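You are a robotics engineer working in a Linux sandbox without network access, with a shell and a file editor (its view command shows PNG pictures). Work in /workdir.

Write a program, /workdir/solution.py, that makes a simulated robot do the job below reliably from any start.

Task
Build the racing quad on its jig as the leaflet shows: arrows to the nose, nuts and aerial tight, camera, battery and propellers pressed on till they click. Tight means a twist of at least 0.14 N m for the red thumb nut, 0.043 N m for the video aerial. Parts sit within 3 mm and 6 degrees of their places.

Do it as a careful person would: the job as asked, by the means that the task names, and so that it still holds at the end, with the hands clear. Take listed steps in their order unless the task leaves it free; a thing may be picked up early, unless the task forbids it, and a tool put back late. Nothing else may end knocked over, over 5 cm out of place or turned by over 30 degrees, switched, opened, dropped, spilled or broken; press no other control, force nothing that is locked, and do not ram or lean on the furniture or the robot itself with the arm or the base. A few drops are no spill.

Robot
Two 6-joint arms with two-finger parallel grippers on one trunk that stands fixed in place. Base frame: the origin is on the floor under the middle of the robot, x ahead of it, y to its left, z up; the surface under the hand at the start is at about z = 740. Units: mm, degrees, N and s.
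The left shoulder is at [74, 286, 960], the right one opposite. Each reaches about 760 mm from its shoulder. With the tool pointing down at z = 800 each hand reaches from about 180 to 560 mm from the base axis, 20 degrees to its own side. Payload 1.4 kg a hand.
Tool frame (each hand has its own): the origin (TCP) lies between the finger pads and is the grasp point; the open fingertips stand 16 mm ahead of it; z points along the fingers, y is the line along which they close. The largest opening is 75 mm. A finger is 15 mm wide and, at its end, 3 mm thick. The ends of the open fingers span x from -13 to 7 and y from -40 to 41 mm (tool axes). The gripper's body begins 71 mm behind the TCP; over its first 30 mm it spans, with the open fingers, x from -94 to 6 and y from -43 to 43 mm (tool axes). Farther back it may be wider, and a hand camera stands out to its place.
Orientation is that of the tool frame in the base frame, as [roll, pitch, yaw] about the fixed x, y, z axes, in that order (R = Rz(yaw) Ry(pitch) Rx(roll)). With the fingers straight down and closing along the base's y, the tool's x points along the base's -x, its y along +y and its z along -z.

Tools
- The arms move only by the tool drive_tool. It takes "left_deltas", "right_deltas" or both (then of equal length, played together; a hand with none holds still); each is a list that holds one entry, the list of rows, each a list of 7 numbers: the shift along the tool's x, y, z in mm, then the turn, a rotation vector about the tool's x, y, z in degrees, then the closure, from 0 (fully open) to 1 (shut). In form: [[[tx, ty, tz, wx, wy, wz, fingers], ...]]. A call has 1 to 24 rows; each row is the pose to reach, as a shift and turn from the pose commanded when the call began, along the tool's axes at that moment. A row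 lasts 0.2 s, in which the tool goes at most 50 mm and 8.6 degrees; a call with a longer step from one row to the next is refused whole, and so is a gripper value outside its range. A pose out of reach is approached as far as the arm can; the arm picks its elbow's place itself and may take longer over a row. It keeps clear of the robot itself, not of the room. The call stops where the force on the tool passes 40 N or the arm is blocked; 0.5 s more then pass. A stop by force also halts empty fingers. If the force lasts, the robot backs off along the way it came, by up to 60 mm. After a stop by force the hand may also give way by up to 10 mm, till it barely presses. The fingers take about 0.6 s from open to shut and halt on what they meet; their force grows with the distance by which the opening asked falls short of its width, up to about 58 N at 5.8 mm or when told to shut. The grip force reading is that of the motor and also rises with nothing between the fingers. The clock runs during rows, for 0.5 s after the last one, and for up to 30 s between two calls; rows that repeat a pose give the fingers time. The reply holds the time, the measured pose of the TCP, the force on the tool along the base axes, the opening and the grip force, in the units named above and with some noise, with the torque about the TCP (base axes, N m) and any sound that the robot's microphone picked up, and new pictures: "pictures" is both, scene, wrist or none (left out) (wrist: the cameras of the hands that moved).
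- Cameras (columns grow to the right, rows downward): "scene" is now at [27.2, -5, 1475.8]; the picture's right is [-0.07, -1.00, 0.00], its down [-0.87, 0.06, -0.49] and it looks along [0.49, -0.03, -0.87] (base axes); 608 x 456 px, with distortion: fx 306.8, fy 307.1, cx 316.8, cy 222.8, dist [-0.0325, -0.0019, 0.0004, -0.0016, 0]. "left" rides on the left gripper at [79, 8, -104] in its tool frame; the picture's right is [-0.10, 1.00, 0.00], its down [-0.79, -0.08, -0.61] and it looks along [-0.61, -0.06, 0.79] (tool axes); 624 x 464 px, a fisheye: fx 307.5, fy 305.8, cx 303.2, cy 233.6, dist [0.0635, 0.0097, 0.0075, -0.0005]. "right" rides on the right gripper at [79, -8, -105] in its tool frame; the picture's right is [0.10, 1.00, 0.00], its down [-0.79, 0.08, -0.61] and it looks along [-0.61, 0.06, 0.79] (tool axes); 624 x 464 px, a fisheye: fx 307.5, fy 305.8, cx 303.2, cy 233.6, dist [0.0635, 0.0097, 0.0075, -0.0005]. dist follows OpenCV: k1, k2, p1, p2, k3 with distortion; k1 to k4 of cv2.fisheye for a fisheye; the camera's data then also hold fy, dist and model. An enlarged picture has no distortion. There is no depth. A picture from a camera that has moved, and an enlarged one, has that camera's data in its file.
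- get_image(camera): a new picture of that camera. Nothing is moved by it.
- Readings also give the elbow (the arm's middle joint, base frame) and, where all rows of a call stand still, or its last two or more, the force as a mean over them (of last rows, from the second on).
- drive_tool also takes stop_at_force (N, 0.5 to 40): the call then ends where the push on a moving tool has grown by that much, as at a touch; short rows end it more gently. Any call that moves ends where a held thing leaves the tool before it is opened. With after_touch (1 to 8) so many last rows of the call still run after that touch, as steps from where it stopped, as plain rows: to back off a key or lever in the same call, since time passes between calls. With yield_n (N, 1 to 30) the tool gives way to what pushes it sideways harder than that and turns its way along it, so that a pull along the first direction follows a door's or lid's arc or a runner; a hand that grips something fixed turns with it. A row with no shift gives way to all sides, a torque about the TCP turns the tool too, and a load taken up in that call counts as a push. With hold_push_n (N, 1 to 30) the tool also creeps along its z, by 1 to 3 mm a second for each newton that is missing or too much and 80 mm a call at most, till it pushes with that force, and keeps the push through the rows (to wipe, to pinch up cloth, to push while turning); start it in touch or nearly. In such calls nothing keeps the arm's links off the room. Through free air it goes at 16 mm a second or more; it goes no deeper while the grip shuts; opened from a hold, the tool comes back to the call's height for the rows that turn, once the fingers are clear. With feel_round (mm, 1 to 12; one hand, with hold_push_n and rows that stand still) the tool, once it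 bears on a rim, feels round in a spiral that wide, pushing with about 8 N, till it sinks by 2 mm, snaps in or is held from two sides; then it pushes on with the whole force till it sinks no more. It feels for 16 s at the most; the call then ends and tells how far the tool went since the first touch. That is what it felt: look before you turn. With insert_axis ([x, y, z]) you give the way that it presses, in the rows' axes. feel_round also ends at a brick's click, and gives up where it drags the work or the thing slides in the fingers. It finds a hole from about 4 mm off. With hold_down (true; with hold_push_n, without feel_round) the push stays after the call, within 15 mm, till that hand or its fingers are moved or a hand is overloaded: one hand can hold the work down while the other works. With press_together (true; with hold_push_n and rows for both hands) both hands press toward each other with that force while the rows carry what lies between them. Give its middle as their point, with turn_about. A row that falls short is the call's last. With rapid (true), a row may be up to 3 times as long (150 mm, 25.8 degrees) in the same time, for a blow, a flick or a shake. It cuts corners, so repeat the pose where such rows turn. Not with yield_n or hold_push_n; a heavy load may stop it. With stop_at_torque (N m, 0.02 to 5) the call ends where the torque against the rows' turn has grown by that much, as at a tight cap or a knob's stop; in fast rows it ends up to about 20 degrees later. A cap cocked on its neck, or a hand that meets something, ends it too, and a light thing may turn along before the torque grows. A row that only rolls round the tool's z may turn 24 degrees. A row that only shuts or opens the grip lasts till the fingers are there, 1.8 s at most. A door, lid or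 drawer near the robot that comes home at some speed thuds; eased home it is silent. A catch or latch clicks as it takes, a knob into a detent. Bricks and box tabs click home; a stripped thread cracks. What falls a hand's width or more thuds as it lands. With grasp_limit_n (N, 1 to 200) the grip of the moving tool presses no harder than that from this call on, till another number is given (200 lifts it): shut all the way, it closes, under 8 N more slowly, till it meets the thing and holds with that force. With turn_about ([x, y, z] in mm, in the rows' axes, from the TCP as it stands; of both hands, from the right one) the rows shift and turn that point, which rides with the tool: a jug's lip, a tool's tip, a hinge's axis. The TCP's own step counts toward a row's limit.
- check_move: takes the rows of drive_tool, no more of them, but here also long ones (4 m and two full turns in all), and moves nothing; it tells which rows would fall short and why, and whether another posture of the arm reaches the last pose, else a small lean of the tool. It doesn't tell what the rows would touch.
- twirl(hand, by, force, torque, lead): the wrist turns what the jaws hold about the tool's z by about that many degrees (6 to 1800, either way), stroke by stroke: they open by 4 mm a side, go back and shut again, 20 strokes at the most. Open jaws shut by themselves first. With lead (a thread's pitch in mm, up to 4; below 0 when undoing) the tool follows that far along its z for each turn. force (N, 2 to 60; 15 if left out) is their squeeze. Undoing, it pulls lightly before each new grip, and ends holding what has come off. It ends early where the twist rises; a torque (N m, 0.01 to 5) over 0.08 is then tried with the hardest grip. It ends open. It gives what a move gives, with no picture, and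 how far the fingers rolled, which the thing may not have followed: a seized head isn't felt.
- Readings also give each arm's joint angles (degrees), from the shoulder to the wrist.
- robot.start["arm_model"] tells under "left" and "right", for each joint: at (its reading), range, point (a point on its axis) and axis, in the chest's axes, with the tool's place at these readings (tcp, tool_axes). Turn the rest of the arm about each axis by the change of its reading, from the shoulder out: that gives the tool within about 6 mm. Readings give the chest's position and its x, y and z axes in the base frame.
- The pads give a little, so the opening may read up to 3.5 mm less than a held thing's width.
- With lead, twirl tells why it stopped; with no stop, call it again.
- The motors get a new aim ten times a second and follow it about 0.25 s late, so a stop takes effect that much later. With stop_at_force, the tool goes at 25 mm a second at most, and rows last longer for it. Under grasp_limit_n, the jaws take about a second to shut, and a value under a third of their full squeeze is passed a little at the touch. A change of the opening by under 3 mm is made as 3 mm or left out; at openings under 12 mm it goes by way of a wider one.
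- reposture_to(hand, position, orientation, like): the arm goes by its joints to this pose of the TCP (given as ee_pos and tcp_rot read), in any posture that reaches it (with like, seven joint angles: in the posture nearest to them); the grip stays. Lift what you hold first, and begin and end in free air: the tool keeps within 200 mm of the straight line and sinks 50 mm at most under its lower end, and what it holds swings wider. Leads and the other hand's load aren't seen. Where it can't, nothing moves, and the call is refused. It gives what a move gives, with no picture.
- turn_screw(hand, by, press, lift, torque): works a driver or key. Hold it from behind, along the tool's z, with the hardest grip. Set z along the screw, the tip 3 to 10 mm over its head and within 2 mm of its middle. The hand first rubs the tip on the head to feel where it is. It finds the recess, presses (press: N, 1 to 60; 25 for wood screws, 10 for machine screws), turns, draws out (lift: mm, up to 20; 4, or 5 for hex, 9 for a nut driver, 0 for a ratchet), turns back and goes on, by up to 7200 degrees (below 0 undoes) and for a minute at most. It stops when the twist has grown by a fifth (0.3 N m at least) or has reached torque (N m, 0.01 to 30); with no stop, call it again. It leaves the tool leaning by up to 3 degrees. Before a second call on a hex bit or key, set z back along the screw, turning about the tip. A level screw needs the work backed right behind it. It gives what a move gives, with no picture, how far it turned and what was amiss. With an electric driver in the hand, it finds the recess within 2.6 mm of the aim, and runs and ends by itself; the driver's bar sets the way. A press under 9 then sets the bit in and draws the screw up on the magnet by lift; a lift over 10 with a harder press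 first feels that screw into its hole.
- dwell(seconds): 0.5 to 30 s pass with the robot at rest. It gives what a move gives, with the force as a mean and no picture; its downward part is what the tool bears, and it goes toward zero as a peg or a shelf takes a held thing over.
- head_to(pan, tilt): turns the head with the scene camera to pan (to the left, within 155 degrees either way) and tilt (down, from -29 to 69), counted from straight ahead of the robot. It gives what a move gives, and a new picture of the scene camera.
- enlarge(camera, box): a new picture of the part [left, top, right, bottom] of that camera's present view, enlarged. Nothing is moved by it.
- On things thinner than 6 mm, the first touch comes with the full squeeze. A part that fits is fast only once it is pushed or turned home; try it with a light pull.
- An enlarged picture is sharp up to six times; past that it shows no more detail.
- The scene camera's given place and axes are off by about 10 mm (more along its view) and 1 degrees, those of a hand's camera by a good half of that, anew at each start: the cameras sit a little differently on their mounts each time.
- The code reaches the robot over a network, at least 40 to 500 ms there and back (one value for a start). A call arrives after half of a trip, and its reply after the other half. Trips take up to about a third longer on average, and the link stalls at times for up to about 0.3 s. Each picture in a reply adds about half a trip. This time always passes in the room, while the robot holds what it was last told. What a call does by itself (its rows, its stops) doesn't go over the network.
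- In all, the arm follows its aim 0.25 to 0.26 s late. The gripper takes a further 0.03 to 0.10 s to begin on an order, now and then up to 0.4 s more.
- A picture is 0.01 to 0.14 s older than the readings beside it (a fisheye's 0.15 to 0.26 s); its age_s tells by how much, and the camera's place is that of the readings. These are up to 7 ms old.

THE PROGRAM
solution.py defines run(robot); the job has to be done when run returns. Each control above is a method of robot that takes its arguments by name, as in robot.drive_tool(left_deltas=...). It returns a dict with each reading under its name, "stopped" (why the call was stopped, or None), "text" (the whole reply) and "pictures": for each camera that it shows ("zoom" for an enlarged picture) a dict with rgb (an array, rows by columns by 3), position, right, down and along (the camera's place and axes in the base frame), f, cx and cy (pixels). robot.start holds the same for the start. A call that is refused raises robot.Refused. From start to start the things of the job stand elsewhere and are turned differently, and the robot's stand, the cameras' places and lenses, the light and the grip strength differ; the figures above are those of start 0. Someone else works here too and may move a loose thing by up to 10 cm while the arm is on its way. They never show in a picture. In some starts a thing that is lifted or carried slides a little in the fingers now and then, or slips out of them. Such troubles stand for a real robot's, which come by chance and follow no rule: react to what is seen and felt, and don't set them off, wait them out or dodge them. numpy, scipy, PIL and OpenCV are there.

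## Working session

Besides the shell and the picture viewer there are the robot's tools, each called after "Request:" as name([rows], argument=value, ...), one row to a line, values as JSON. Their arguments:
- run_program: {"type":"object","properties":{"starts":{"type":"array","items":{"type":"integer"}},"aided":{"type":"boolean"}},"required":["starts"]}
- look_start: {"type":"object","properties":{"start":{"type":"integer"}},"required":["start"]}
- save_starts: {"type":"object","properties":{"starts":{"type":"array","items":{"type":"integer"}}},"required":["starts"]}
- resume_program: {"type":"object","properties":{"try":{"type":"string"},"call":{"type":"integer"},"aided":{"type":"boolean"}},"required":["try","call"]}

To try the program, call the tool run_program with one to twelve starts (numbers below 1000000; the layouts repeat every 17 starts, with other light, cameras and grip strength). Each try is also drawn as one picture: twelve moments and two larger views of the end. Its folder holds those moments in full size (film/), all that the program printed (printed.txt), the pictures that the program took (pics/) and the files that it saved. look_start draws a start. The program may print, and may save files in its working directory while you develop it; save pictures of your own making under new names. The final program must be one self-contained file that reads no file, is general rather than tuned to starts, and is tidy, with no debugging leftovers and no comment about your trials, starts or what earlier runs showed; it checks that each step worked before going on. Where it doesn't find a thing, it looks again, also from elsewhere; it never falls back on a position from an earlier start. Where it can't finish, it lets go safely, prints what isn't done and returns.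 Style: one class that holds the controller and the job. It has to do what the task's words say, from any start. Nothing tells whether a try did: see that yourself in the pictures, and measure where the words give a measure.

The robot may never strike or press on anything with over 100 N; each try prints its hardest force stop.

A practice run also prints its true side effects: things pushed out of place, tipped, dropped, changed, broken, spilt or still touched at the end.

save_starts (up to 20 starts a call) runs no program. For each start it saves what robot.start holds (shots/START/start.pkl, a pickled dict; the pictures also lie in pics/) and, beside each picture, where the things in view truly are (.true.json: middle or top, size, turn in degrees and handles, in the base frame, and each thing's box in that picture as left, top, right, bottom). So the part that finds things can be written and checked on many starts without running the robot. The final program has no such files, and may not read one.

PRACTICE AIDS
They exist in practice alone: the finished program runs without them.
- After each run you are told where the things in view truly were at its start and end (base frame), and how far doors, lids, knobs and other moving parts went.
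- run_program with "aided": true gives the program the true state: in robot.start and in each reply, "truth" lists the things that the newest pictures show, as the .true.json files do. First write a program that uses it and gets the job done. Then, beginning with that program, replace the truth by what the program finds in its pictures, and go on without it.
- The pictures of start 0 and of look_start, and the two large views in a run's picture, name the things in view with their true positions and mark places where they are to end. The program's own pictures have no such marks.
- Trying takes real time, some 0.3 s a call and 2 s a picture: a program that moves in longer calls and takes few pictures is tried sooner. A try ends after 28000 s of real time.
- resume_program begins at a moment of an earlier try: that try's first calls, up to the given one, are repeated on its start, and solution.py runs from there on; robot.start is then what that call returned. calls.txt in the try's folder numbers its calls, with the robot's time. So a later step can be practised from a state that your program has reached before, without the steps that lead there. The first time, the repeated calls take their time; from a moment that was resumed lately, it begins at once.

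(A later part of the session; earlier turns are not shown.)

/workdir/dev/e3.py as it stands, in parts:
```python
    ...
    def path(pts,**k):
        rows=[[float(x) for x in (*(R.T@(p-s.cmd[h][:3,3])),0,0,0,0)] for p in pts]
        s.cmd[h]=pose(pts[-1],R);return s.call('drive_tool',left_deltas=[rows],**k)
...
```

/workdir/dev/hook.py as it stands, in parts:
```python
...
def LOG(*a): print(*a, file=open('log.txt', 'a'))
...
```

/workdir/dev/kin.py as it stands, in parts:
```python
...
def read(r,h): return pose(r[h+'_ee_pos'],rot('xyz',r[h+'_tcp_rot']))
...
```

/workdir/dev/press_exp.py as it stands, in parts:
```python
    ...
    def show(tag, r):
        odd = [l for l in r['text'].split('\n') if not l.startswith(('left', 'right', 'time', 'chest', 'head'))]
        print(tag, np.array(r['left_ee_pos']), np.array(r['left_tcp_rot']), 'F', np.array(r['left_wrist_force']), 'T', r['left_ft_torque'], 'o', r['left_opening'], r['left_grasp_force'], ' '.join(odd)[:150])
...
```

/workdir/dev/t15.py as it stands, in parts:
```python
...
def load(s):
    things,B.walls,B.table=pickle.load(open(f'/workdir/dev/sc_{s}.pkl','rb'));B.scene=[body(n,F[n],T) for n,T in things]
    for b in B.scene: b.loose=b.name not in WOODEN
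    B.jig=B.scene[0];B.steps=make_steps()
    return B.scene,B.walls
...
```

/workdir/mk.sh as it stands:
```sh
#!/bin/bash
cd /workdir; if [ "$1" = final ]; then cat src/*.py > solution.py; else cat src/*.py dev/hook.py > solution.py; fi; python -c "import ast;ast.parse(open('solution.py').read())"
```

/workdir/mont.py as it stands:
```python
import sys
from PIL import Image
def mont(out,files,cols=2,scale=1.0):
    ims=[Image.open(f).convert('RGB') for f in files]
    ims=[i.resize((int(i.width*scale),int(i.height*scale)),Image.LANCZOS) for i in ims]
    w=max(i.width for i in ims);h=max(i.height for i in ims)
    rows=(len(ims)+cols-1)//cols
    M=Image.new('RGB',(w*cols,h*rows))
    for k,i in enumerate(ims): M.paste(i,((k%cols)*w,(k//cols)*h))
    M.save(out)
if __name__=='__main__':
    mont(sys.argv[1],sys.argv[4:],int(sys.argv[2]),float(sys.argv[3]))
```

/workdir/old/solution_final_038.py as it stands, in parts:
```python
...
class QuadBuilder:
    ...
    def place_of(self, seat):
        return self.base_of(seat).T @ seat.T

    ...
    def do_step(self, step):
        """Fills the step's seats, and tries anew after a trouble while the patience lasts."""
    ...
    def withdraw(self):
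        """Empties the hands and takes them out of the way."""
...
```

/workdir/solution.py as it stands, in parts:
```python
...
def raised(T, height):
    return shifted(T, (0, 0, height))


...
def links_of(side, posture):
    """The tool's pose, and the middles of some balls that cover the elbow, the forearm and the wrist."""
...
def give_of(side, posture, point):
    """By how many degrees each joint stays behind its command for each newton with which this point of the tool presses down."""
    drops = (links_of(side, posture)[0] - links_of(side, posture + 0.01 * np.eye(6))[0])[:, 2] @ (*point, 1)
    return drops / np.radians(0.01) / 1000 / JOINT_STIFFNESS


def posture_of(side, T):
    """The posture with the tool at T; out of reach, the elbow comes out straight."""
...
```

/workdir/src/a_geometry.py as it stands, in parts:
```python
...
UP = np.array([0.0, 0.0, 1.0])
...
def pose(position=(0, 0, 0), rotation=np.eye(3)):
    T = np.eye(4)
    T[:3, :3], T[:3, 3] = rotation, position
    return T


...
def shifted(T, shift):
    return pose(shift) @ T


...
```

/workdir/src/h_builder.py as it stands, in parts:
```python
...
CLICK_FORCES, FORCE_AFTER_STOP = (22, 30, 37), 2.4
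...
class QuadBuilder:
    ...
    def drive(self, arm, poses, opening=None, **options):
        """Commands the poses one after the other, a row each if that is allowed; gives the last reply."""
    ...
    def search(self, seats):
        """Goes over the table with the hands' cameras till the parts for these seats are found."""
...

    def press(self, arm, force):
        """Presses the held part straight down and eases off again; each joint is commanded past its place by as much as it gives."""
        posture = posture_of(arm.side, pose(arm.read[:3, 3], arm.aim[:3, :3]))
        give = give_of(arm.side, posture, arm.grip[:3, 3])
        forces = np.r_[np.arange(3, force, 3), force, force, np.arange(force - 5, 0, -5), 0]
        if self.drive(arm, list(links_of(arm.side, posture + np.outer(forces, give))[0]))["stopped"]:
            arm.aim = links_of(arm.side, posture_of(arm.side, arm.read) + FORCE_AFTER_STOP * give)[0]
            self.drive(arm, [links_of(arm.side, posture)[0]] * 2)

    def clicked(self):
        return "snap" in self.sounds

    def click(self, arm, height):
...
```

Request:
resume_program(try="038_start44", call=1084)

```text
start 44: the program ran to its end; ended at 2461 s after 4 calls; force stops 0; side effects: quad prop3 is still touched; picture: runs/040_start44/film.png
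truly, at the start (base frame, mm): bottom plate middle [379.0, 32.0, 772.0], turned 51.0 degrees; green motor arm middle [356.0, 109.0, 755.0], turned -143.0 degrees; green motor arm middle [502.0, 226.0, 755.0], turned 94.0 degrees; purple motor arm middle [380.0, 224.0, 755.0], turned 120.0 degrees; purple motor arm middle [538.0, 221.0, 755.0], turned 91.0 degrees; red speed controller board middle [549.0, -117.0, 746.0], turned -95.0 degrees; blue flight controller board middle [350.0, -91.0, 746.0], turned 83.0 degrees; yellow video transmitter board middle [568.0, -352.0, 746.0], turned 0.0 degrees; top plate middle [468.0, -205.0, 759.0], turned -90.0 degrees; spacer sleeve middle [635.0, -135.0, 767.0], turned -90.0 degrees; spacer sleeve middle [635.0, -190.0, 767.0], turned -90.0 degrees; green push-on propeller middle [522.0, 361.0, 745.0], turned -98.0 degrees; green push-on propeller middle [407.0, 415.0, 745.0], turned -75.0 degrees; purple push-on propeller middle [489.0, 396.0, 745.0], turned -88.0 degrees; purple push-on propeller middle [404.0, 325.0, 745.0], turned -73.0 degrees; red thumb nut middle [395.0, -364.0, 747.0], turned 179.0 degrees
truly, at the end (base frame, mm): bottom plate middle [520.0, 33.0, 790.0], turned -89.0 degrees; green motor arm middle [474.0, 83.0, 780.0], turned 134.0 degrees; green motor arm middle [568.0, -12.0, 780.0], turned -45.0 degrees; purple motor arm middle [566.0, 84.0, 780.0], turned 49.0 degrees; purple motor arm middle [474.0, -13.0, 780.0], turned -134.0 degrees; red speed controller board middle [520.0, 35.0, 775.0], turned -89.0 degrees; blue flight controller board middle [520.0, 35.0, 787.0], turned -89.0 degrees; yellow video transmitter board middle [520.0, 35.0, 799.0], turned -89.0 degrees; top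 plate middle [521.0, 35.0, 812.0], turned -89.0 degrees; spacer sleeve middle [520.0, 87.0, 785.0], turned -60.0 degrees; spacer sleeve middle [521.0, -17.0, 785.0], turned -36.0 degrees; green push-on propeller middle [447.0, 110.0, 791.0], turned -44.0 degrees; green push-on propeller middle [595.0, -39.0, 791.0], turned -50.0 degrees; purple push-on propeller middle [448.0, -40.0, 791.0], turned -133.0 degrees; purple push-on propeller middle [591.0, 113.0, 797.0], turned 49.0 degrees; red thumb nut middle [520.0, 87.0, 815.0], turned -122.0 degrees
start [593.7  92.3 815.8] [-177.    35.7 -148. ] F [ 1.6 -0.6  1.6] T [-0.03, 0.03, -0.03] o 12.4 38.4 stops so far: 3
  n13 [587.5  96.7 815.9] [-177.7   35.6 -148.3] F [-1.1  0.6 -0.8] T [0.0, -0.01, 0.05] o 12.0 37.7 stops so far: 3
  n14 [590.5  95.7 825.4] [-175.5   36.4 -146.7] F [1.8 0.5 0.4] T [0.0, -0.01, -0.02] o 12.0 37.4 stops so far: 3
  n17 [587.1  96.6 821.5] [-177.3   35.2 -147.7] F [-0.1  0.8 -2. ] T [-0.03, 0.01, 0.05] o 12.0 37.8 stops so far: 3
clicked False
```

```bash
cd /workdir && ls runs/039_start44/pics | grep png && python mont.py /tmp/m6.png 3 0.8 $(ls runs/039_start44/pics/*zoom.png)
```

```text
1155_zoom.png
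1157_zoom.png
1160_zoom.png
1163_zoom.png
1164_zoom.png
1166_zoom.png
1169_zoom.png
```

View /tmp/m6.png

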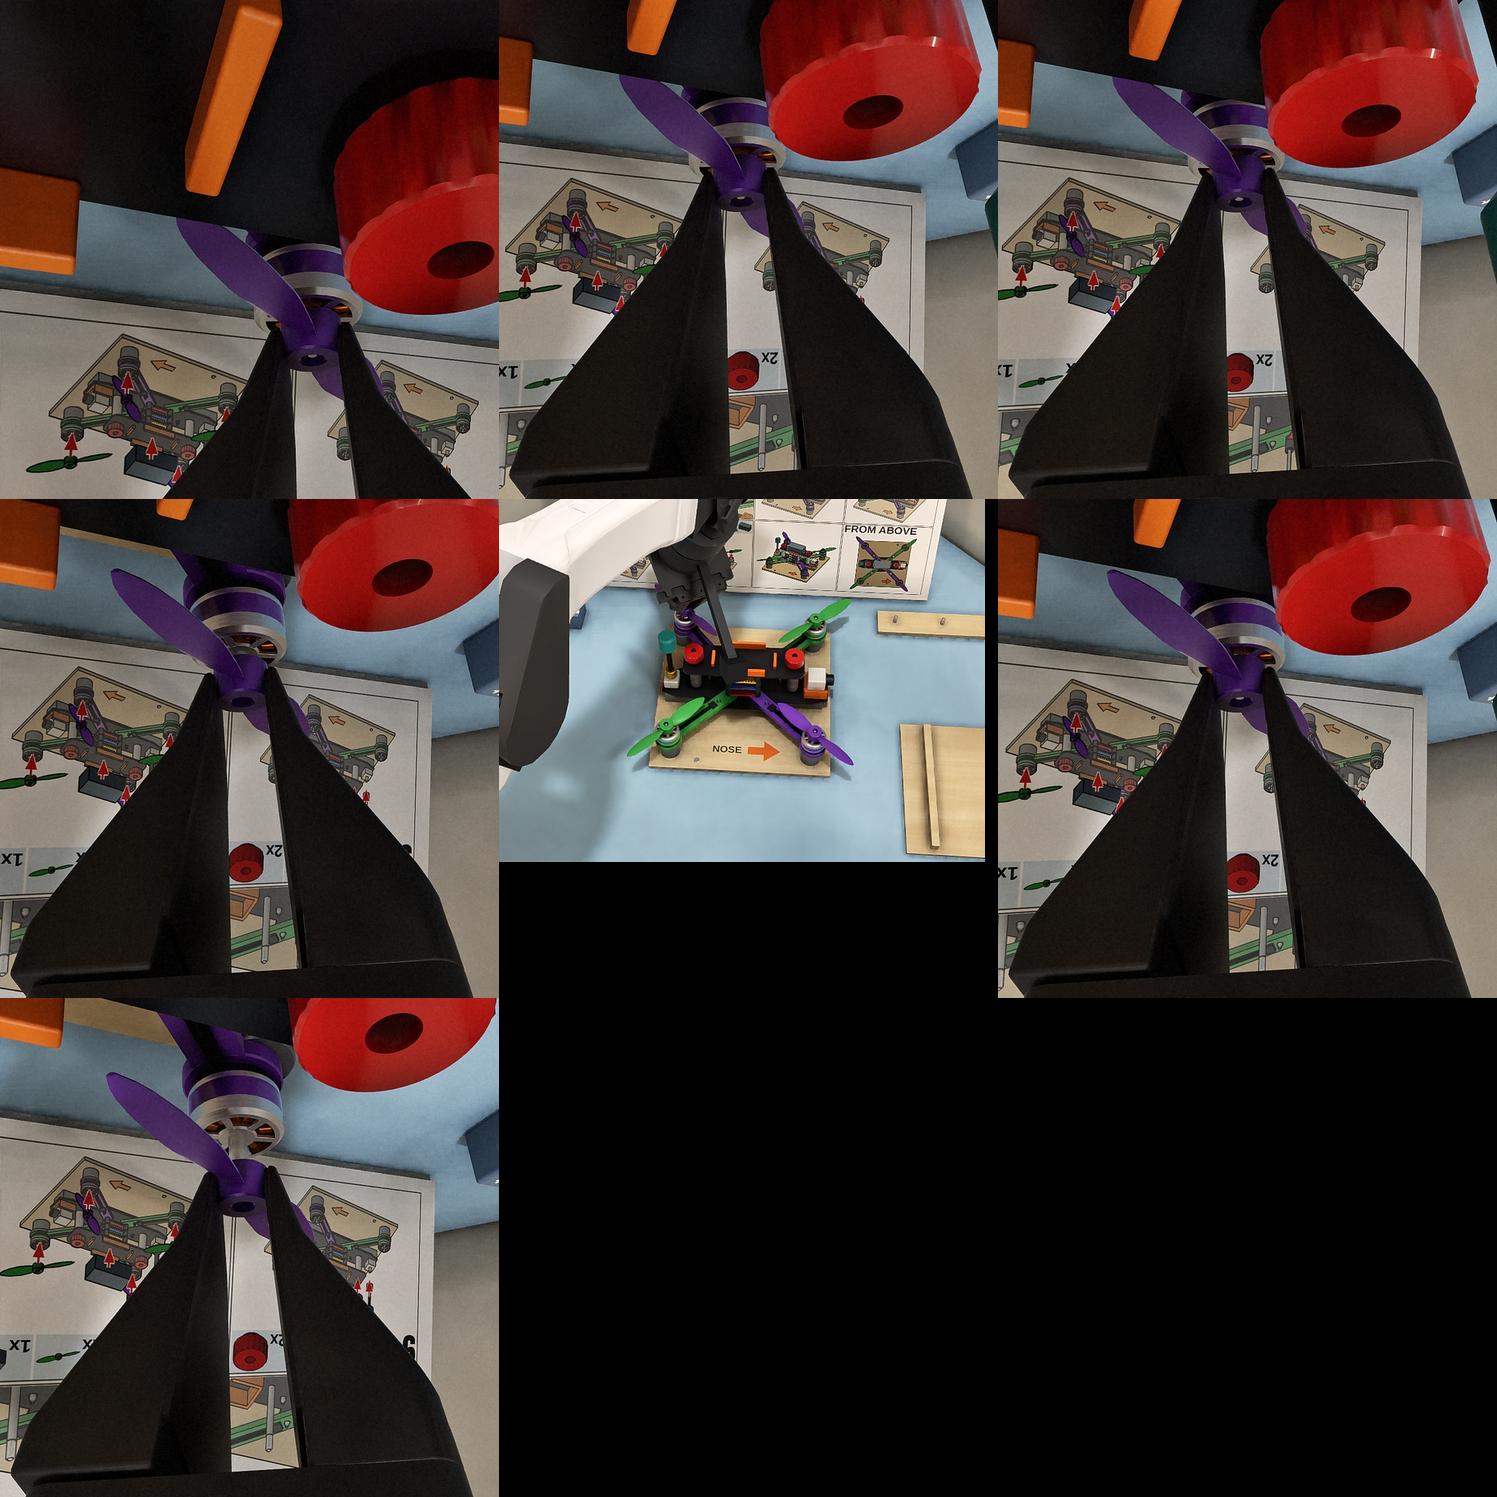

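```bash
cd /workdir && cat > dev/press_now.py <<'E'
across = np.array([-.707, .707, 0])
home = pose(arm.read[:3, 3] - UP / 2, arm.aim[:3, :3])
target = arm.read[:3, 3] + 3.3 * across
rest = home
for attempt in range(2):
    for k in range(3):
        b.drive(arm, [shifted(rest, sway * across) for sway in np.linspace(6, 0, 13) * (-1) ** np.arange(13)])
        miss = (arm.read[:3, 3] - target) @ across
        print('miss', miss)
        if abs(miss) < 1: break
        rest = shifted(rest, -miss * across)
    b.press(arm, 30)
    print('clicked', b.clicked())
    if b.clicked(): break
E
```

```text
(no output)
```

Request:
resume_program(try="038_start44", call=1084)

```text
start 44: the program ran to its end; ended at 2472 s after 8 calls; force stops 0; side effects: quad prop3 is still touched; picture: runs/041_start44/film.png
truly, at the start (base frame, mm): bottom plate middle [379.0, 32.0, 772.0], turned 51.0 degrees; green motor arm middle [356.0, 109.0, 755.0], turned -143.0 degrees; green motor arm middle [502.0, 226.0, 755.0], turned 94.0 degrees; purple motor arm middle [380.0, 224.0, 755.0], turned 120.0 degrees; purple motor arm middle [538.0, 221.0, 755.0], turned 91.0 degrees; red speed controller board middle [549.0, -117.0, 746.0], turned -95.0 degrees; blue flight controller board middle [350.0, -91.0, 746.0], turned 83.0 degrees; yellow video transmitter board middle [568.0, -352.0, 746.0], turned 0.0 degrees; top plate middle [468.0, -205.0, 759.0], turned -90.0 degrees; spacer sleeve middle [635.0, -135.0, 767.0], turned -90.0 degrees; spacer sleeve middle [635.0, -190.0, 767.0], turned -90.0 degrees; green push-on propeller middle [522.0, 361.0, 745.0], turned -98.0 degrees; green push-on propeller middle [407.0, 415.0, 745.0], turned -75.0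 degrees; purple push-on propeller middle [489.0, 396.0, 745.0], turned -88.0 degrees; purple push-on propeller middle [404.0, 325.0, 745.0], turned -73.0 degrees; red thumb nut middle [395.0, -364.0, 747.0], turned 179.0 degrees
truly, at the end (base frame, mm): bottom plate middle [521.0, 34.0, 790.0], turned -90.0 degrees; green motor arm middle [474.0, 83.0, 780.0], turned 134.0 degrees; green motor arm middle [568.0, -12.0, 780.0], turned -45.0 degrees; purple motor arm middle [567.0, 83.0, 780.0], turned 45.0 degrees; purple motor arm middle [474.0, -12.0, 780.0], turned -134.0 degrees; red speed controller board middle [521.0, 36.0, 775.0], turned -89.0 degrees; blue flight controller board middle [521.0, 36.0, 787.0], turned -89.0 degrees; yellow video transmitter board middle [521.0, 36.0, 799.0], turned -89.0 degrees; top plate middle [521.0, 36.0, 812.0], turned -90.0 degrees; spacer sleeve middle [521.0, 88.0, 785.0], turned -60.0 degrees; spacer sleeve middle [521.0, -16.0, 785.0], turned -37.0 degrees; green push-on propeller middle [447.0, 110.0, 791.0], turned -43.0 degrees; green push-on propeller middle [594.0, -39.0, 791.0], turned -50.0 degrees; purple push-on propeller middle [448.0, -40.0, 791.0], turned -132.0 degrees; purple push-on propeller middle [593.0, 110.0, 794.0], turned 49.0 degrees; red thumb nut middle [521.0, 88.0, 815.0], turned -123.0 degrees
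start [593.7  92.3 815.8] [-177.    35.7 -148. ] F [ 1.6 -0.6  1.6] T [-0.03, 0.03, -0.03] o 12.4 38.4 stops so far: 3
  n13 [591.4  93.1 818. ] [-177.4   35.6 -148.2] F [ 0.9 -0.5 -0.5] T [0.0, 0.01, 0.05] o 12.0 37.7 stops so far: 3
miss -1.107303399999916
  n13 [589.7  94.2 816.7] [-177.6   35.6 -148.3] F [-2.   2.6  0. ] T [-0.02, -0.03, -0.02] o 12.0 37.5 stops so far: 3
miss 0.8722966000000417
  n17 [586.   95.4 816.1] [-177.2   35.5 -147.9] F [ 4.2 -1.5 -1.8] T [-0.02, 0.05, 0.06] o 12.0 38.0 stops so far: 3
clicked False
  n13 [589.7  95.  815.3] [-177.5   35.5 -148.2] F [-1.3 -0.8 -0.7] T [0.02, 0.06, -0.01] o 12.0 38.2 stops so far: 3
miss 1.4378966000000397
  n13 [589.7  93.8 814.6] [-177.7   35.4 -148.3] F [ 0.   0.6 -0.8] T [-0.02, 0.02, -0.02] o 12.0 38.2 stops so far: 3
miss 0.5894966000000377
  n17 [593.3  91.8 814. ] [-174.1   36.  -146. ] F [ 0.1 -0.6  1. ] T [-0.02, 0.02, 0.06] o 12.0 37.5 stops so far: 4 stopped in row 13 (left hand): the arm was blocked (hand on something outside); the commanded pose is now the measured one
  n2 [589.1  93.5 817.4] [-176.6   35.  -147.7] F [-1.4  1.2  0.8] T [-0.02, 0.0, 0.01] o 12.0 38.0 stops so far: 4
clicked False
```

```bash
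cd /workdir && python - <<'E'
import cv2,json,numpy as np,glob,re
L=[('038_start44',994),('038_start44',997),('038_start35',992),('038_start44',1039),('038_start44',1139),('038_start44',1146),('038_start44',1256),('038_start44',1259)]
ims=[]
for r,n in L:
    i=cv2.imread(f'runs/{r}/pics/{n}_zoom.png');j=json.load(open(f'runs/{r}/pics/{n}_zoom.json'))
    f=j['f'];c=np.array([j['cx'],j['cy']])
    m=np.array([79,8,-104.]);R=np.array([[-.1,1,0],[-.79,-.08,-.61],[-.61,-.06,.79]]);p=R@(np.array([0,0,12.])-m);c=c+f*p[:2]/p[2]
    s=f/750;M=np.array([[3.2/s,0,230-3.2/s*c[0]],[0,3.2/s,190-3.2/s*c[1]]])
    o=cv2.warpAffine(i,M,(380,380),flags=cv2.INTER_CUBIC);o=(255*(o/255.)**.5).astype(np.uint8);cv2.putText(o,f'{r[-2:]} {n}',(3,16),0,.6,(0,255,255),2);ims.append(o)
cv2.imwrite('/tmp/m7.png',np.vstack([np.hstack(ims[k:k+4]) for k in range(0,8,4)]))
out={}
for f in sorted(glob.glob('runs/03[3-6]_*/log.txt')):
    L=open(f).read().split('\n');z=None
    for i,l in enumerate(L):
        if l.startswith(' pick'): k='prop' if 'propeller' in l else l.split()[1]
        if ' drive ' in l:
            p=np.array(re.search(r'\[(.*?)\]',l)[1].split(),float)
            if L[i-1].startswith(' PRESS 22') and 'snap' not in l: out.setdefault(k,[]).append((round(p[2]-z,1),int(p[0])))
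            z=p[2]
for k,v in out.items(): print(k,sorted(v))
E
python - <<'E'
import re
p='/workdir/src/h_builder.py';s=open(p).read()
old=s[s.index('    def press(self'):s.index('    def clicked(self')]
new='''    def press(self, arm, force):
        """Presses the held part straight down, and eases off till it just keeps it there.
        Each joint is commanded past its place by as much as it gives."""
        tool = pose(arm.read[:3, 3], arm.aim[:3, :3])
        posture, rest = posture_of(arm.side, tool), raised(tool, -7)
        give = give_of(arm.side, posture, arm.grip[:3, 3])
        forces = np.r_[np.arange(3, force, 3), force, force, np.arange(force - 5, 0, -5)]
        if self.drive(arm, [*links_of(arm.side, posture + np.outer(forces, give))[0], rest])["stopped"]:
            arm.aim = links_of(arm.side, posture_of(arm.side, arm.read) + FORCE_AFTER_STOP * give)[0]
            self.drive(arm, [rest] * 2)

'''
open(p,'w').write(s.replace(old,new))
E
cat src/*.py dev/press_exp.py > solution.py; cat > dev/press_now.py <<'E'
arm.aim = raised(arm.read, -6)
for f in (22, 30, 37):
    b.press(arm, f)
    show('   dwell', robot.dwell(seconds=0.5))
E
```

```text
prop [(np.float64(-9.5), 444), (np.float64(-8.5), 447), (np.float64(-6.2), 450), (np.float64(-5.7), 435), (np.float64(-4.4), 433), (np.float64(-3.4), 435), (np.float64(-2.8), 435), (np.float64(-2.4), 516), (np.float64(-0.8), 482), (np.float64(-0.3), 592), (np.float64(-0.2), 450), (np.float64(-0.2), 554), (np.float64(-0.1), 593), (np.float64(0.0), 557), (np.float64(0.1), 383), (np.float64(0.1), 524), (np.float64(0.2), 335), (np.float64(0.2), 447), (np.float64(0.5), 370), (np.float64(0.6), 376), (np.float64(0.7), 443), (np.float64(0.8), 343), (np.float64(0.8), 375), (np.float64(0.8), 409), (np.float64(0.8), 521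), (np.float64(0.8), 565), (np.float64(0.9), 372), (np.float64(0.9), 408), (np.float64(0.9), 555), (np.float64(0.9), 560), (np.float64(1.0), 524), (np.float64(1.1), 369), (np.float64(1.1), 406), (np.float64(1.1), 446), (np.float64(1.1), 447), (np.float64(1.2), 374), (np.float64(1.2), 417), (np.float64(1.2), 523), (np.float64(1.3), 444), (np.float64(1.7), 340), (np.float64(1.8), 334), (np.float64(1.8), 444), (np.float64(1.9), 440), (np.float64(2.2), 440), (np.float64(2.2), 441), (np.float64(2.3), 407), (np.float64(6.6), 597), (np.float64(12.3), 558), (np.float64(40.9), 580)]
battery [(np.float64(-5.4), 442), (np.float64(-1.1), 451), (np.float64(0.3), 420), (np.float64(9.4), 485)]
camera [(np.float64(1.5), 409)]
```

View /tmp/m7.png

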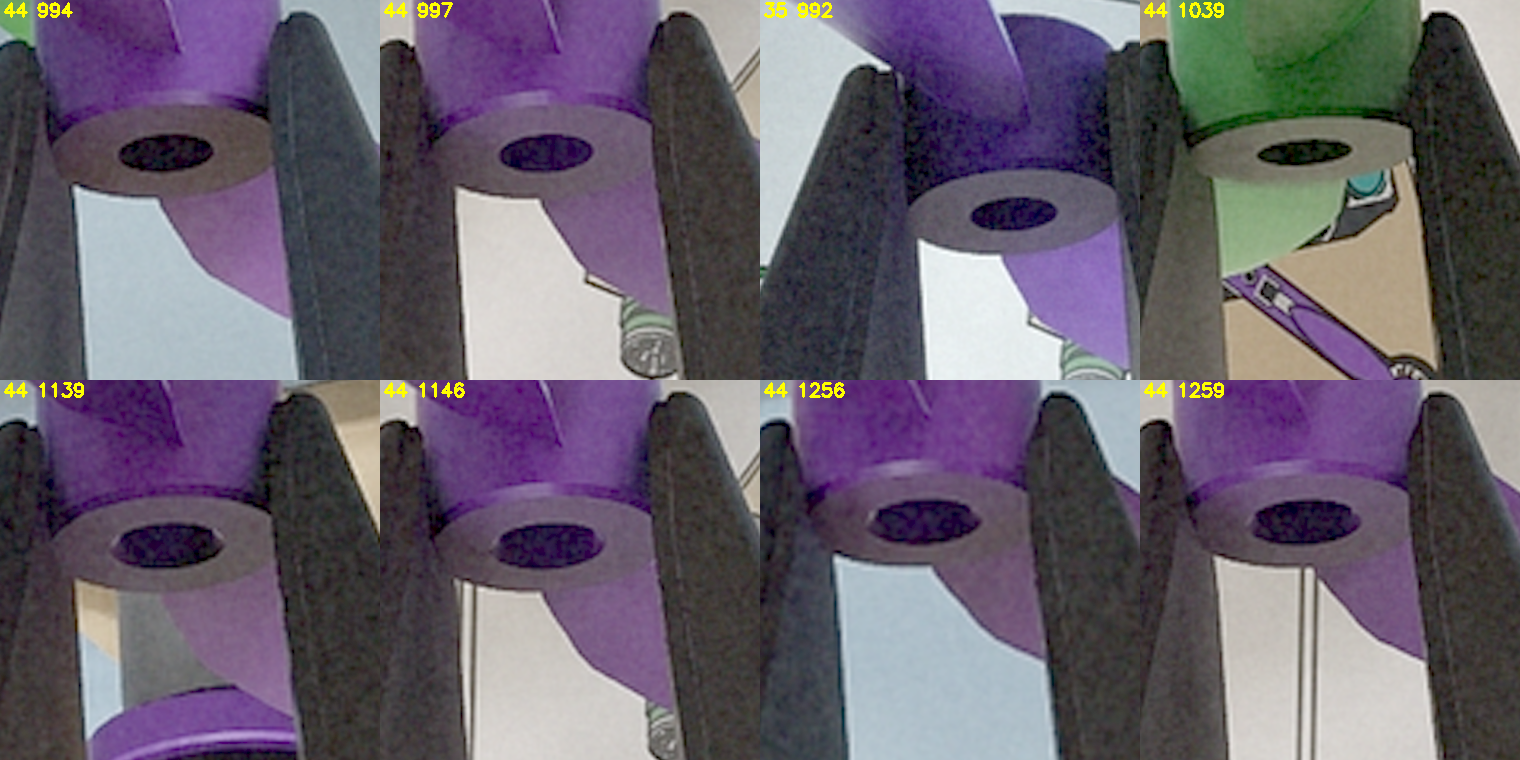

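Request:
resume_program(try="038_start44", call=1084)

```text
start 44: the program ran to its end; ended at 2466 s after 8 calls; force stops 0; side effects: quad arm2 is still touched; quad prop3 is still touched; picture: runs/042_start44/film.png
truly, at the start (base frame, mm): bottom plate middle [379.0, 32.0, 772.0], turned 51.0 degrees; green motor arm middle [356.0, 109.0, 755.0], turned -143.0 degrees; green motor arm middle [502.0, 226.0, 755.0], turned 94.0 degrees; purple motor arm middle [380.0, 224.0, 755.0], turned 120.0 degrees; purple motor arm middle [538.0, 221.0, 755.0], turned 91.0 degrees; red speed controller board middle [549.0, -117.0, 746.0], turned -95.0 degrees; blue flight controller board middle [350.0, -91.0, 746.0], turned 83.0 degrees; yellow video transmitter board middle [568.0, -352.0, 746.0], turned 0.0 degrees; top plate middle [468.0, -205.0, 759.0], turned -90.0 degrees; spacer sleeve middle [635.0, -135.0, 767.0], turned -90.0 degrees; spacer sleeve middle [635.0, -190.0, 767.0], turned -90.0 degrees; green push-on propeller middle [522.0, 361.0, 745.0], turned -98.0 degrees; green push-on propeller middle [407.0, 415.0, 745.0], turned -75.0 degrees; purple push-on propeller middle [489.0, 396.0, 745.0], turned -88.0 degrees; purple push-on propeller middle [404.0, 325.0, 745.0], turned -73.0 degrees; red thumb nut middle [395.0, -364.0, 747.0], turned 179.0 degrees
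truly, at the end (base frame, mm): bottom plate middle [520.0, 33.0, 790.0], turned -90.0 degrees; green motor arm middle [474.0, 82.0, 780.0], turned 134.0 degrees; green motor arm middle [568.0, -12.0, 780.0], turned -45.0 degrees; purple motor arm middle [568.0, 82.0, 780.0], turned 45.0 degrees; purple motor arm middle [474.0, -13.0, 780.0], turned -134.0 degrees; red speed controller board middle [521.0, 35.0, 775.0], turned -90.0 degrees; blue flight controller board middle [521.0, 35.0, 787.0], turned -90.0 degrees; yellow video transmitter board middle [521.0, 35.0, 799.0], turned -90.0 degrees; top plate middle [521.0, 35.0, 812.0], turned -89.0 degrees; spacer sleeve middle [520.0, 87.0, 785.0], turned -60.0 degrees; spacer sleeve middle [521.0, -17.0, 785.0], turned -36.0 degrees; green push-on propeller middle [447.0, 110.0, 791.0], turned -44.0 degrees; green push-on propeller middle [595.0, -39.0, 791.0], turned -50.0 degrees; purple push-on propeller middle [448.0, -40.0, 791.0], turned -132.0 degrees; purple push-on propeller middle [595.0, 109.0, 791.0], turned 49.0 degrees; red thumb nut middle [520.0, 87.0, 815.0], turned -122.0 degrees
start [593.7  92.3 815.8] [-177.    35.7 -148. ] F [ 1.6 -0.6  1.6] T [-0.03, 0.03, -0.03] o 12.4 38.4 stops so far: 3
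  n14 [592.5  94.4 816.2] [-176.8   35.6 -147.3] F [-2.6  1.3 -0.8] T [0.02, -0.03, 0.05] o 12.0 37.4 stops so far: 3
   dwell [591.4  93.1 815.3] [-177.    35.5 -147.6] F [-1.2  2.2  0.2] T [-0.04, -0.03, 0.02] o 12.0 38.3 stops so far: 3
  n17 [591.2  94.3 819.6] [-176.5   35.8 -147.5] F [-0.8 -0.5  0. ] T [-0.03, 0.01, -0.02] o 12.0 38.1 stops so far: 3
   dwell [591.2  94.5 819.2] [-176.5   35.7 -147.5] F [-2.4 -0.3 -0.3] T [0.0, 0.03, 0.01] o 12.0 37.7 stops so far: 3
  n22 [589.3  92.5 817.7] [-175.2   35.2 -146.6] F [-5.1  3.3  0.5] T [0.02, -0.04, 0.03] o 12.0 37.8 stops so far: 4 stopped in row 13 (left hand): the arm was blocked (hand on something outside); the commanded pose is now the measured one
  n2 [590.8  92.2 813.3] [-177.1   34.8 -148.4] F [-1.9  1.1  1.9] T [-0.02, -0.01, -0.02] o 12.0 37.1 stops so far: 4
   dwell [590.8  92.2 813.2] [-177.1   34.8 -148.4] F [-1.4  0.6  0.9] T [-0.03, 0.03, 0.0] o 12.0 38.1 stops so far: 4
```

```bash
cd /workdir; cp old/solution_final_038.py solution.py; for s in 33 53 45 42; do echo $s $(grep -B1 -m1 "pick camera" runs/036_start$s/log.txt | cut -c1-110 | tr '\n' ' ') $(grep "pick.*camera" runs/036_start$s/log.txt | wc -l); grep -A1 "^MOVE .* done 9 " runs/036_start$s/log.txt | head -1; grep "pick.*propeller" runs/036_start$s/log.txt | cut -c1-150; done
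```

```text
33 MOVE 10 done 8 call 192 pick camera left cost 18.4 stop w 27.8 at [ 4. -8. 29.] pitch 39 39 open 43.8 39.8 stroke 0.0 from [516. 310. 3
MOVE 13 done 9 call 269
 pick purple propeller left cost 0.5 final w 14 at [ 1.  0. 19.] pitch -12 -12 open 30.0 26.0 stroke 0.0 from [390. 381. 740.] to [492.  74. 785.]
 pick green propeller left cost 5.8 final w 14 at [-2.  0. 18.] pitch 0 0 open 30.0 30.0 stroke 0.0 from [317. 330. 740.] to [345.  78. 785.]
 pick green propeller left cost 6.2 final w 14 at [-6.  0. 19.] pitch 32 32 open 30.0 30.0 stroke 0.0 from [437. 335. 740.] to [491. -73. 785.]
 pick purple propeller right cost 3.6 final w 14 at [-3.  1. 19.] pitch 10 12 open 30.0 30.0 stroke 0.0 from [279.  65. 741.] to [341. -72. 785.]
53 MOVE 10 done 8 call 209 pick camera left cost 18.5 drag [555.6 508.6 749.6] [-12.2 -68.9 0. ] 3
MOVE 13 done 9 call 266
 pick purple propeller left cost 0.5 final w 14 at [-3.  0. 19.] pitch 12 12 open 30.0 30.0 stroke 0.0 from [339. 508. 740.] to [545. 172. 785.]
 pick green propeller left cost 3.4 final w 14 at [-5.  0. 19.] pitch 22 22 open 30.0 30.0 stroke 0.0 from [493. 446. 740.] to [541.  26. 785.]
 pick green propeller left cost 0.0 final w 14 at [-2.  0. 18.] pitch 0 0 open 30.0 30.0 stroke 0.0 from [349. 352. 740.] to [397. 179. 786.]
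 pick purple propeller left cost 0.3 final w 14 at [-3.  0. 19.] pitch 12 12 open 30.0 30.0 stroke 0.0 from [409. 481. 740.] to [394.  27. 784.]
45 MOVE 10 done 8 call 201 pick camera left cost 57.2 stop w 26.3 at [ 6. 11. 13.] pitch 30 30 open 42.3 32.8 stroke 0.0 from [545. 476. 4
MOVE 14 done 9 call 283
 pick purple propeller left cost 0.3 final w 14 at [-3.  0. 19.] pitch 12 12 open 30.0 30.0 stroke 0.0 from [280. 506. 740.] to [521. 241. 786.]
 pick green propeller left cost 0.5 final w 14 at [-3.  0. 19.] pitch 12 11 open 30.0 30.0 stroke 0.0 from [316. 548. 740.] to [518.  96. 785.]
 pick green propeller left cost 1.0 final w 14 at [-5.  0. 19.] pitch 22 22 open 30.0 30.0 stroke 0.0 from [466. 515. 740.] to [370. 244. 786.]
 pick purple propeller left cost 2.6 final w 14 at [-6.  0. 19.] pitch 32 32 open 30.0 30.0 stroke 0.0 from [437. 578. 740.] to [372.  95. 784.]
42 MOVE 9 done 8 call 193 pick camera left cost 18.1 drag [535.7 483.1 749.6] [ -7.3 -41.4 0. ] 6
MOVE 15 done 9 call 301
 pick purple propeller left cost 0.1 final w 14 at [ 2. -0. 18.] pitch 0 0 open 30.0 30.0 stroke 0.0 from [299. 368. 740.] to [521. 171. 786.]
 pick green propeller left cost 2.6 final w 14 at [-5.  0. 19.] pitch 22 22 open 30.0 30.0 stroke 0.0 from [345. 452. 740.] to [523.  22. 785.]
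 pick purple propeller left cost 0.3 final w 14 at [ 1.  0. 19.] pitch -12 -12 open 30.0 30.0 stroke 0.0 from [429. 475. 740.] to [374.  22. 785.]
 pick green propeller left cost 2.7 final w 14 at [-6.  0. 19.] pitch 32 32 open 30.0 30.0 stroke 0.0 from [541. 406. 740.] to [376. 171. 785.]
```

```bash
cd /workdir && grep -A3 "^MOVE 12 " runs/036_start53/log.txt | cut -c1-150; ls runs/036_start53/state12.pkl runs/036_start53/start.pkl; echo '{"try":"036_start53","state":"state12"}' > dev/cfg.json; cat > dev/extra.py <<'E'
import calendar
def experiment(b):
    end = calendar.timegm(time.strptime('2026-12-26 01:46', '%Y-%m-%d %H:%M'))
    b.do_step(b.steps[5]); LOG('CAMERA DONE')
    props = sorted(b.steps[-2], key=lambda s: -b.place_of(s)[0, 3])[:2]
    b.steps = b.steps[:6] + [props]
    for seat in props:
        if time.time() < end and os.path.getmtime('log.txt') < end: b.do_step([seat]); LOG('PROP DONE')
    b.withdraw()
E
./mk.sh; diff <(cat src/*.py) old/solution_final_038.py; python -c "
import pickle,time;print(time.gmtime())"
```

```text
MOVE 12 done 8 call 242
 pick camera right cost 1.0 final w 19.2 at [ 3. -0. 32.] pitch 12 12 open 35.2 35.2 stroke 0.0 from [294. 123. 740.] to [467.  24. 765.]
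  243 drive l n18  [ 300.2  338.2 1125.8] F [-0. -0. -2.] o 33.8 g 0.2  
  244 drive r n24  [272.  143.8 841.7] F [-1. -2.  0.] o 35.4 g 0.1  
runs/036_start53/start.pkl
runs/036_start53/state12.pkl
2053,2056c2053,2054
<         """Presses the held part straight down, and eases off till it just keeps it there.
<         Each joint is commanded past its place by as much as it gives."""
<         tool = pose(arm.read[:3, 3], arm.aim[:3, :3])
<         posture, rest = posture_of(arm.side, tool), raised(tool, -7)
---
>         """Presses the held part straight down and eases off again; each joint is commanded past its place by as much as it gives."""
>         posture = posture_of(arm.side, pose(arm.read[:3, 3], arm.aim[:3, :3]))
2058,2059c2056,2057
<         forces = np.r_[np.arange(3, force, 3), force, force, np.arange(force - 5, 0, -5)]
<         if self.drive(arm, [*links_of(arm.side, posture + np.outer(forces, give))[0], rest])["stopped"]:
---
>         forces = np.r_[np.arange(3, force, 3), force, force, np.arange(force - 5, 0, -5), 0]
>         if self.drive(arm, list(links_of(arm.side, posture + np.outer(forces, give))[0]))["stopped"]:
2061c2059
<             self.drive(arm, [rest] * 2)
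---
>             self.drive(arm, [links_of(arm.side, posture)[0]] * 2)
time.struct_time(tm_year=2026, tm_mon=12, tm_mday=26, tm_hour=1, tm_min=12, tm_sec=20, tm_wday=5, tm_yday=360, tm_isdst=0)
```

```bash
cd /workdir && ls && cat mk.sh && cat dev/cfg.json && cat dev/extra.py && ls runs | tail -5 && ls old
```

```text
at.sh
dev
dl.sh
ed
lg.sh
lq.sh
mk.sh
mont.py
old
pics
runs
shots
sm.sh
solution.py
src
src_v
start0
v
#!/bin/bash
cd /workdir; if [ "$1" = final ]; then cat src/*.py > solution.py; else cat src/*.py dev/hook.py > solution.py; fi; python -c "import ast;ast.parse(open('solution.py').read())"
{"try":"036_start53","state":"state12"}
import calendar
def experiment(b):
    end = calendar.timegm(time.strptime('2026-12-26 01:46', '%Y-%m-%d %H:%M'))
    b.do_step(b.steps[5]); LOG('CAMERA DONE')
    props = sorted(b.steps[-2], key=lambda s: -b.place_of(s)[0, 3])[:2]
    b.steps = b.steps[:6] + [props]
    for seat in props:
        if time.time() < end and os.path.getmtime('log.txt') < end: b.do_step([seat]); LOG('PROP DONE')
    b.withdraw()
038_start44
039_start44
040_start44
041_start44
042_start44
solution_dev_036.py
solution_final_038.py
src_038
src_0845
src_0930
src_1200
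src_1445
src_1750
src_1945
v1
```

```bash
cd /workdir && cat src/*.py > /tmp/final_new.py && diff old/solution_final_038.py /tmp/final_new.py; wc -l solution.py /tmp/final_new.py
```

```text
2053,2054c2053,2056
<         """Presses the held part straight down and eases off again; each joint is commanded past its place by as much as it gives."""
<         posture = posture_of(arm.side, pose(arm.read[:3, 3], arm.aim[:3, :3]))
---
>         """Presses the held part straight down, and eases off till it just keeps it there.
>         Each joint is commanded past its place by as much as it gives."""
>         tool = pose(arm.read[:3, 3], arm.aim[:3, :3])
>         posture, rest = posture_of(arm.side, tool), raised(tool, -7)
2056,2057c2058,2059
<         forces = np.r_[np.arange(3, force, 3), force, force, np.arange(force - 5, 0, -5), 0]
<         if self.drive(arm, list(links_of(arm.side, posture + np.outer(forces, give))[0]))["stopped"]:
---
>         forces = np.r_[np.arange(3, force, 3), force, force, np.arange(force - 5, 0, -5)]
>         if self.drive(arm, [*links_of(arm.side, posture + np.outer(forces, give))[0], rest])["stopped"]:
2059c2061
<             self.drive(arm, [links_of(arm.side, posture)[0]] * 2)
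---
>             self.drive(arm, [rest] * 2)
  2495 solution.py
  2359 /tmp/final_new.py
  4854 total
```

Request:
resume_program(try="036_start53", call=242)

```text
start 53: the program ran to its end; ended at 735 s after 85 calls; force stops 0; side effects: none; picture: runs/043_start53/film.png
truly, at the start (base frame, mm): bottom plate middle [313.0, -135.0, 782.0], turned -90.0 degrees; green motor arm middle [314.0, 187.0, 755.0], turned 100.0 degrees; green motor arm middle [443.0, 321.0, 755.0], turned 98.0 degrees; purple motor arm middle [374.0, 274.0, 755.0], turned 90.0 degrees; purple motor arm middle [472.0, 311.0, 755.0], turned 90.0 degrees; red speed controller board middle [350.0, -19.0, 746.0], turned -171.0 degrees; blue flight controller board middle [517.0, -94.0, 746.0], turned 144.0 degrees; yellow video transmitter board middle [297.0, 51.0, 746.0], turned 58.0 degrees; top plate middle [398.0, -134.0, 759.0], turned -90.0 degrees; spacer sleeve middle [565.0, -64.0, 767.0], turned -90.0 degrees; spacer sleeve middle [565.0, -119.0, 767.0], turned -90.0 degrees; green push-on propeller middle [473.0, 451.0, 745.0], turned -96.0 degrees; green push-on propeller middle [329.0, 355.0, 745.0], turned -157.0 degrees; purple push-on propeller middle [389.0, 485.0, 745.0], turned -103.0 degrees; purple push-on propeller middle [318.0, 512.0, 745.0], turned 52.0 degrees; red thumb nut middle [476.0, -218.0, 747.0], turned -81.0 degrees
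truly, at the end (base frame, mm): bottom plate middle [450.0, 105.0, 790.0], turned -90.0 degrees; green motor arm middle [403.0, 154.0, 780.0], turned 134.0 degrees; green motor arm middle [498.0, 59.0, 780.0], turned -44.0 degrees; purple motor arm middle [403.0, 59.0, 780.0], turned -134.0 degrees; purple motor arm middle [498.0, 153.0, 780.0], turned 44.0 degrees; red speed controller board middle [450.0, 106.0, 775.0], turned -90.0 degrees; blue flight controller board middle [450.0, 106.0, 787.0], turned -90.0 degrees; yellow video transmitter board middle [450.0, 106.0, 799.0], turned -90.0 degrees; top plate middle [398.0, -134.0, 759.0], turned -90.0 degrees; spacer sleeve middle [565.0, -64.0, 767.0], turned -90.0 degrees; spacer sleeve middle [565.0, -119.0, 767.0], turned -90.0 degrees; green push-on propeller middle [525.0, 33.0, 791.0], turned 136.0 degrees; green push-on propeller middle [329.0, 355.0, 745.0], turned -157.0 degrees; purple push-on propeller middle [389.0, 485.0, 745.0], turned -103.0 degrees; purple push-on propeller middle [525.0, 179.0, 791.0], turned 44.0 degrees; red thumb nut middle [476.0, -218.0, 747.0], turned -81.0 degrees
```

```bash
cd /workdir && ./mk.sh final && python /tmp/scan.py | head; grep -nE "open\(|json|pickle|LOG|truth" solution.py | head; grep -nE "PRESS|snap|click|seated|CAMERA DONE|PROP DONE|TROUBLE" runs/043_start53/log.txt | cut -c1-220 | head -60; cat runs/043_start53/printed.txt | tail
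```

```text
unused ['__init__']
unused local lathed x
unused local lathed y
unused local lathed bevel
unused local lathed slopes
unused local lathed angle
unused local genexpr .0
unused local propeller_shape twist
unused local hand_shape opening
unused local genexpr .0
34: PRESS 22
35:  265 drive r n14  [448.7  43.5 803.8] F [-3. -3.  1.] o 18.2 g 39.9  heard: snap
39: seated True [ 0.   0.1  0.6 -0.5  0.8  0.3]
40:CAMERA DONE
72: PRESS 22
73:  290 drive l n14  [525.1 178.  801.3] F [-4.  0.  1.] o 12.9 g 39.8  heard: snap
90: seated True [ 0.1 -0.1  1.2 -0.2 -0.4  0.8]
91:PROP DONE
119: PRESS 22
121: PRESS 30
122:  321 drive l n17  [524.   38.4 800.6] F [-3.  2.  3.] o 12.9 g 40.3  heard: snap
129: seated True [0.1 0.1 1.  0.2 0.1 0.1]
130:PROP DONE
```

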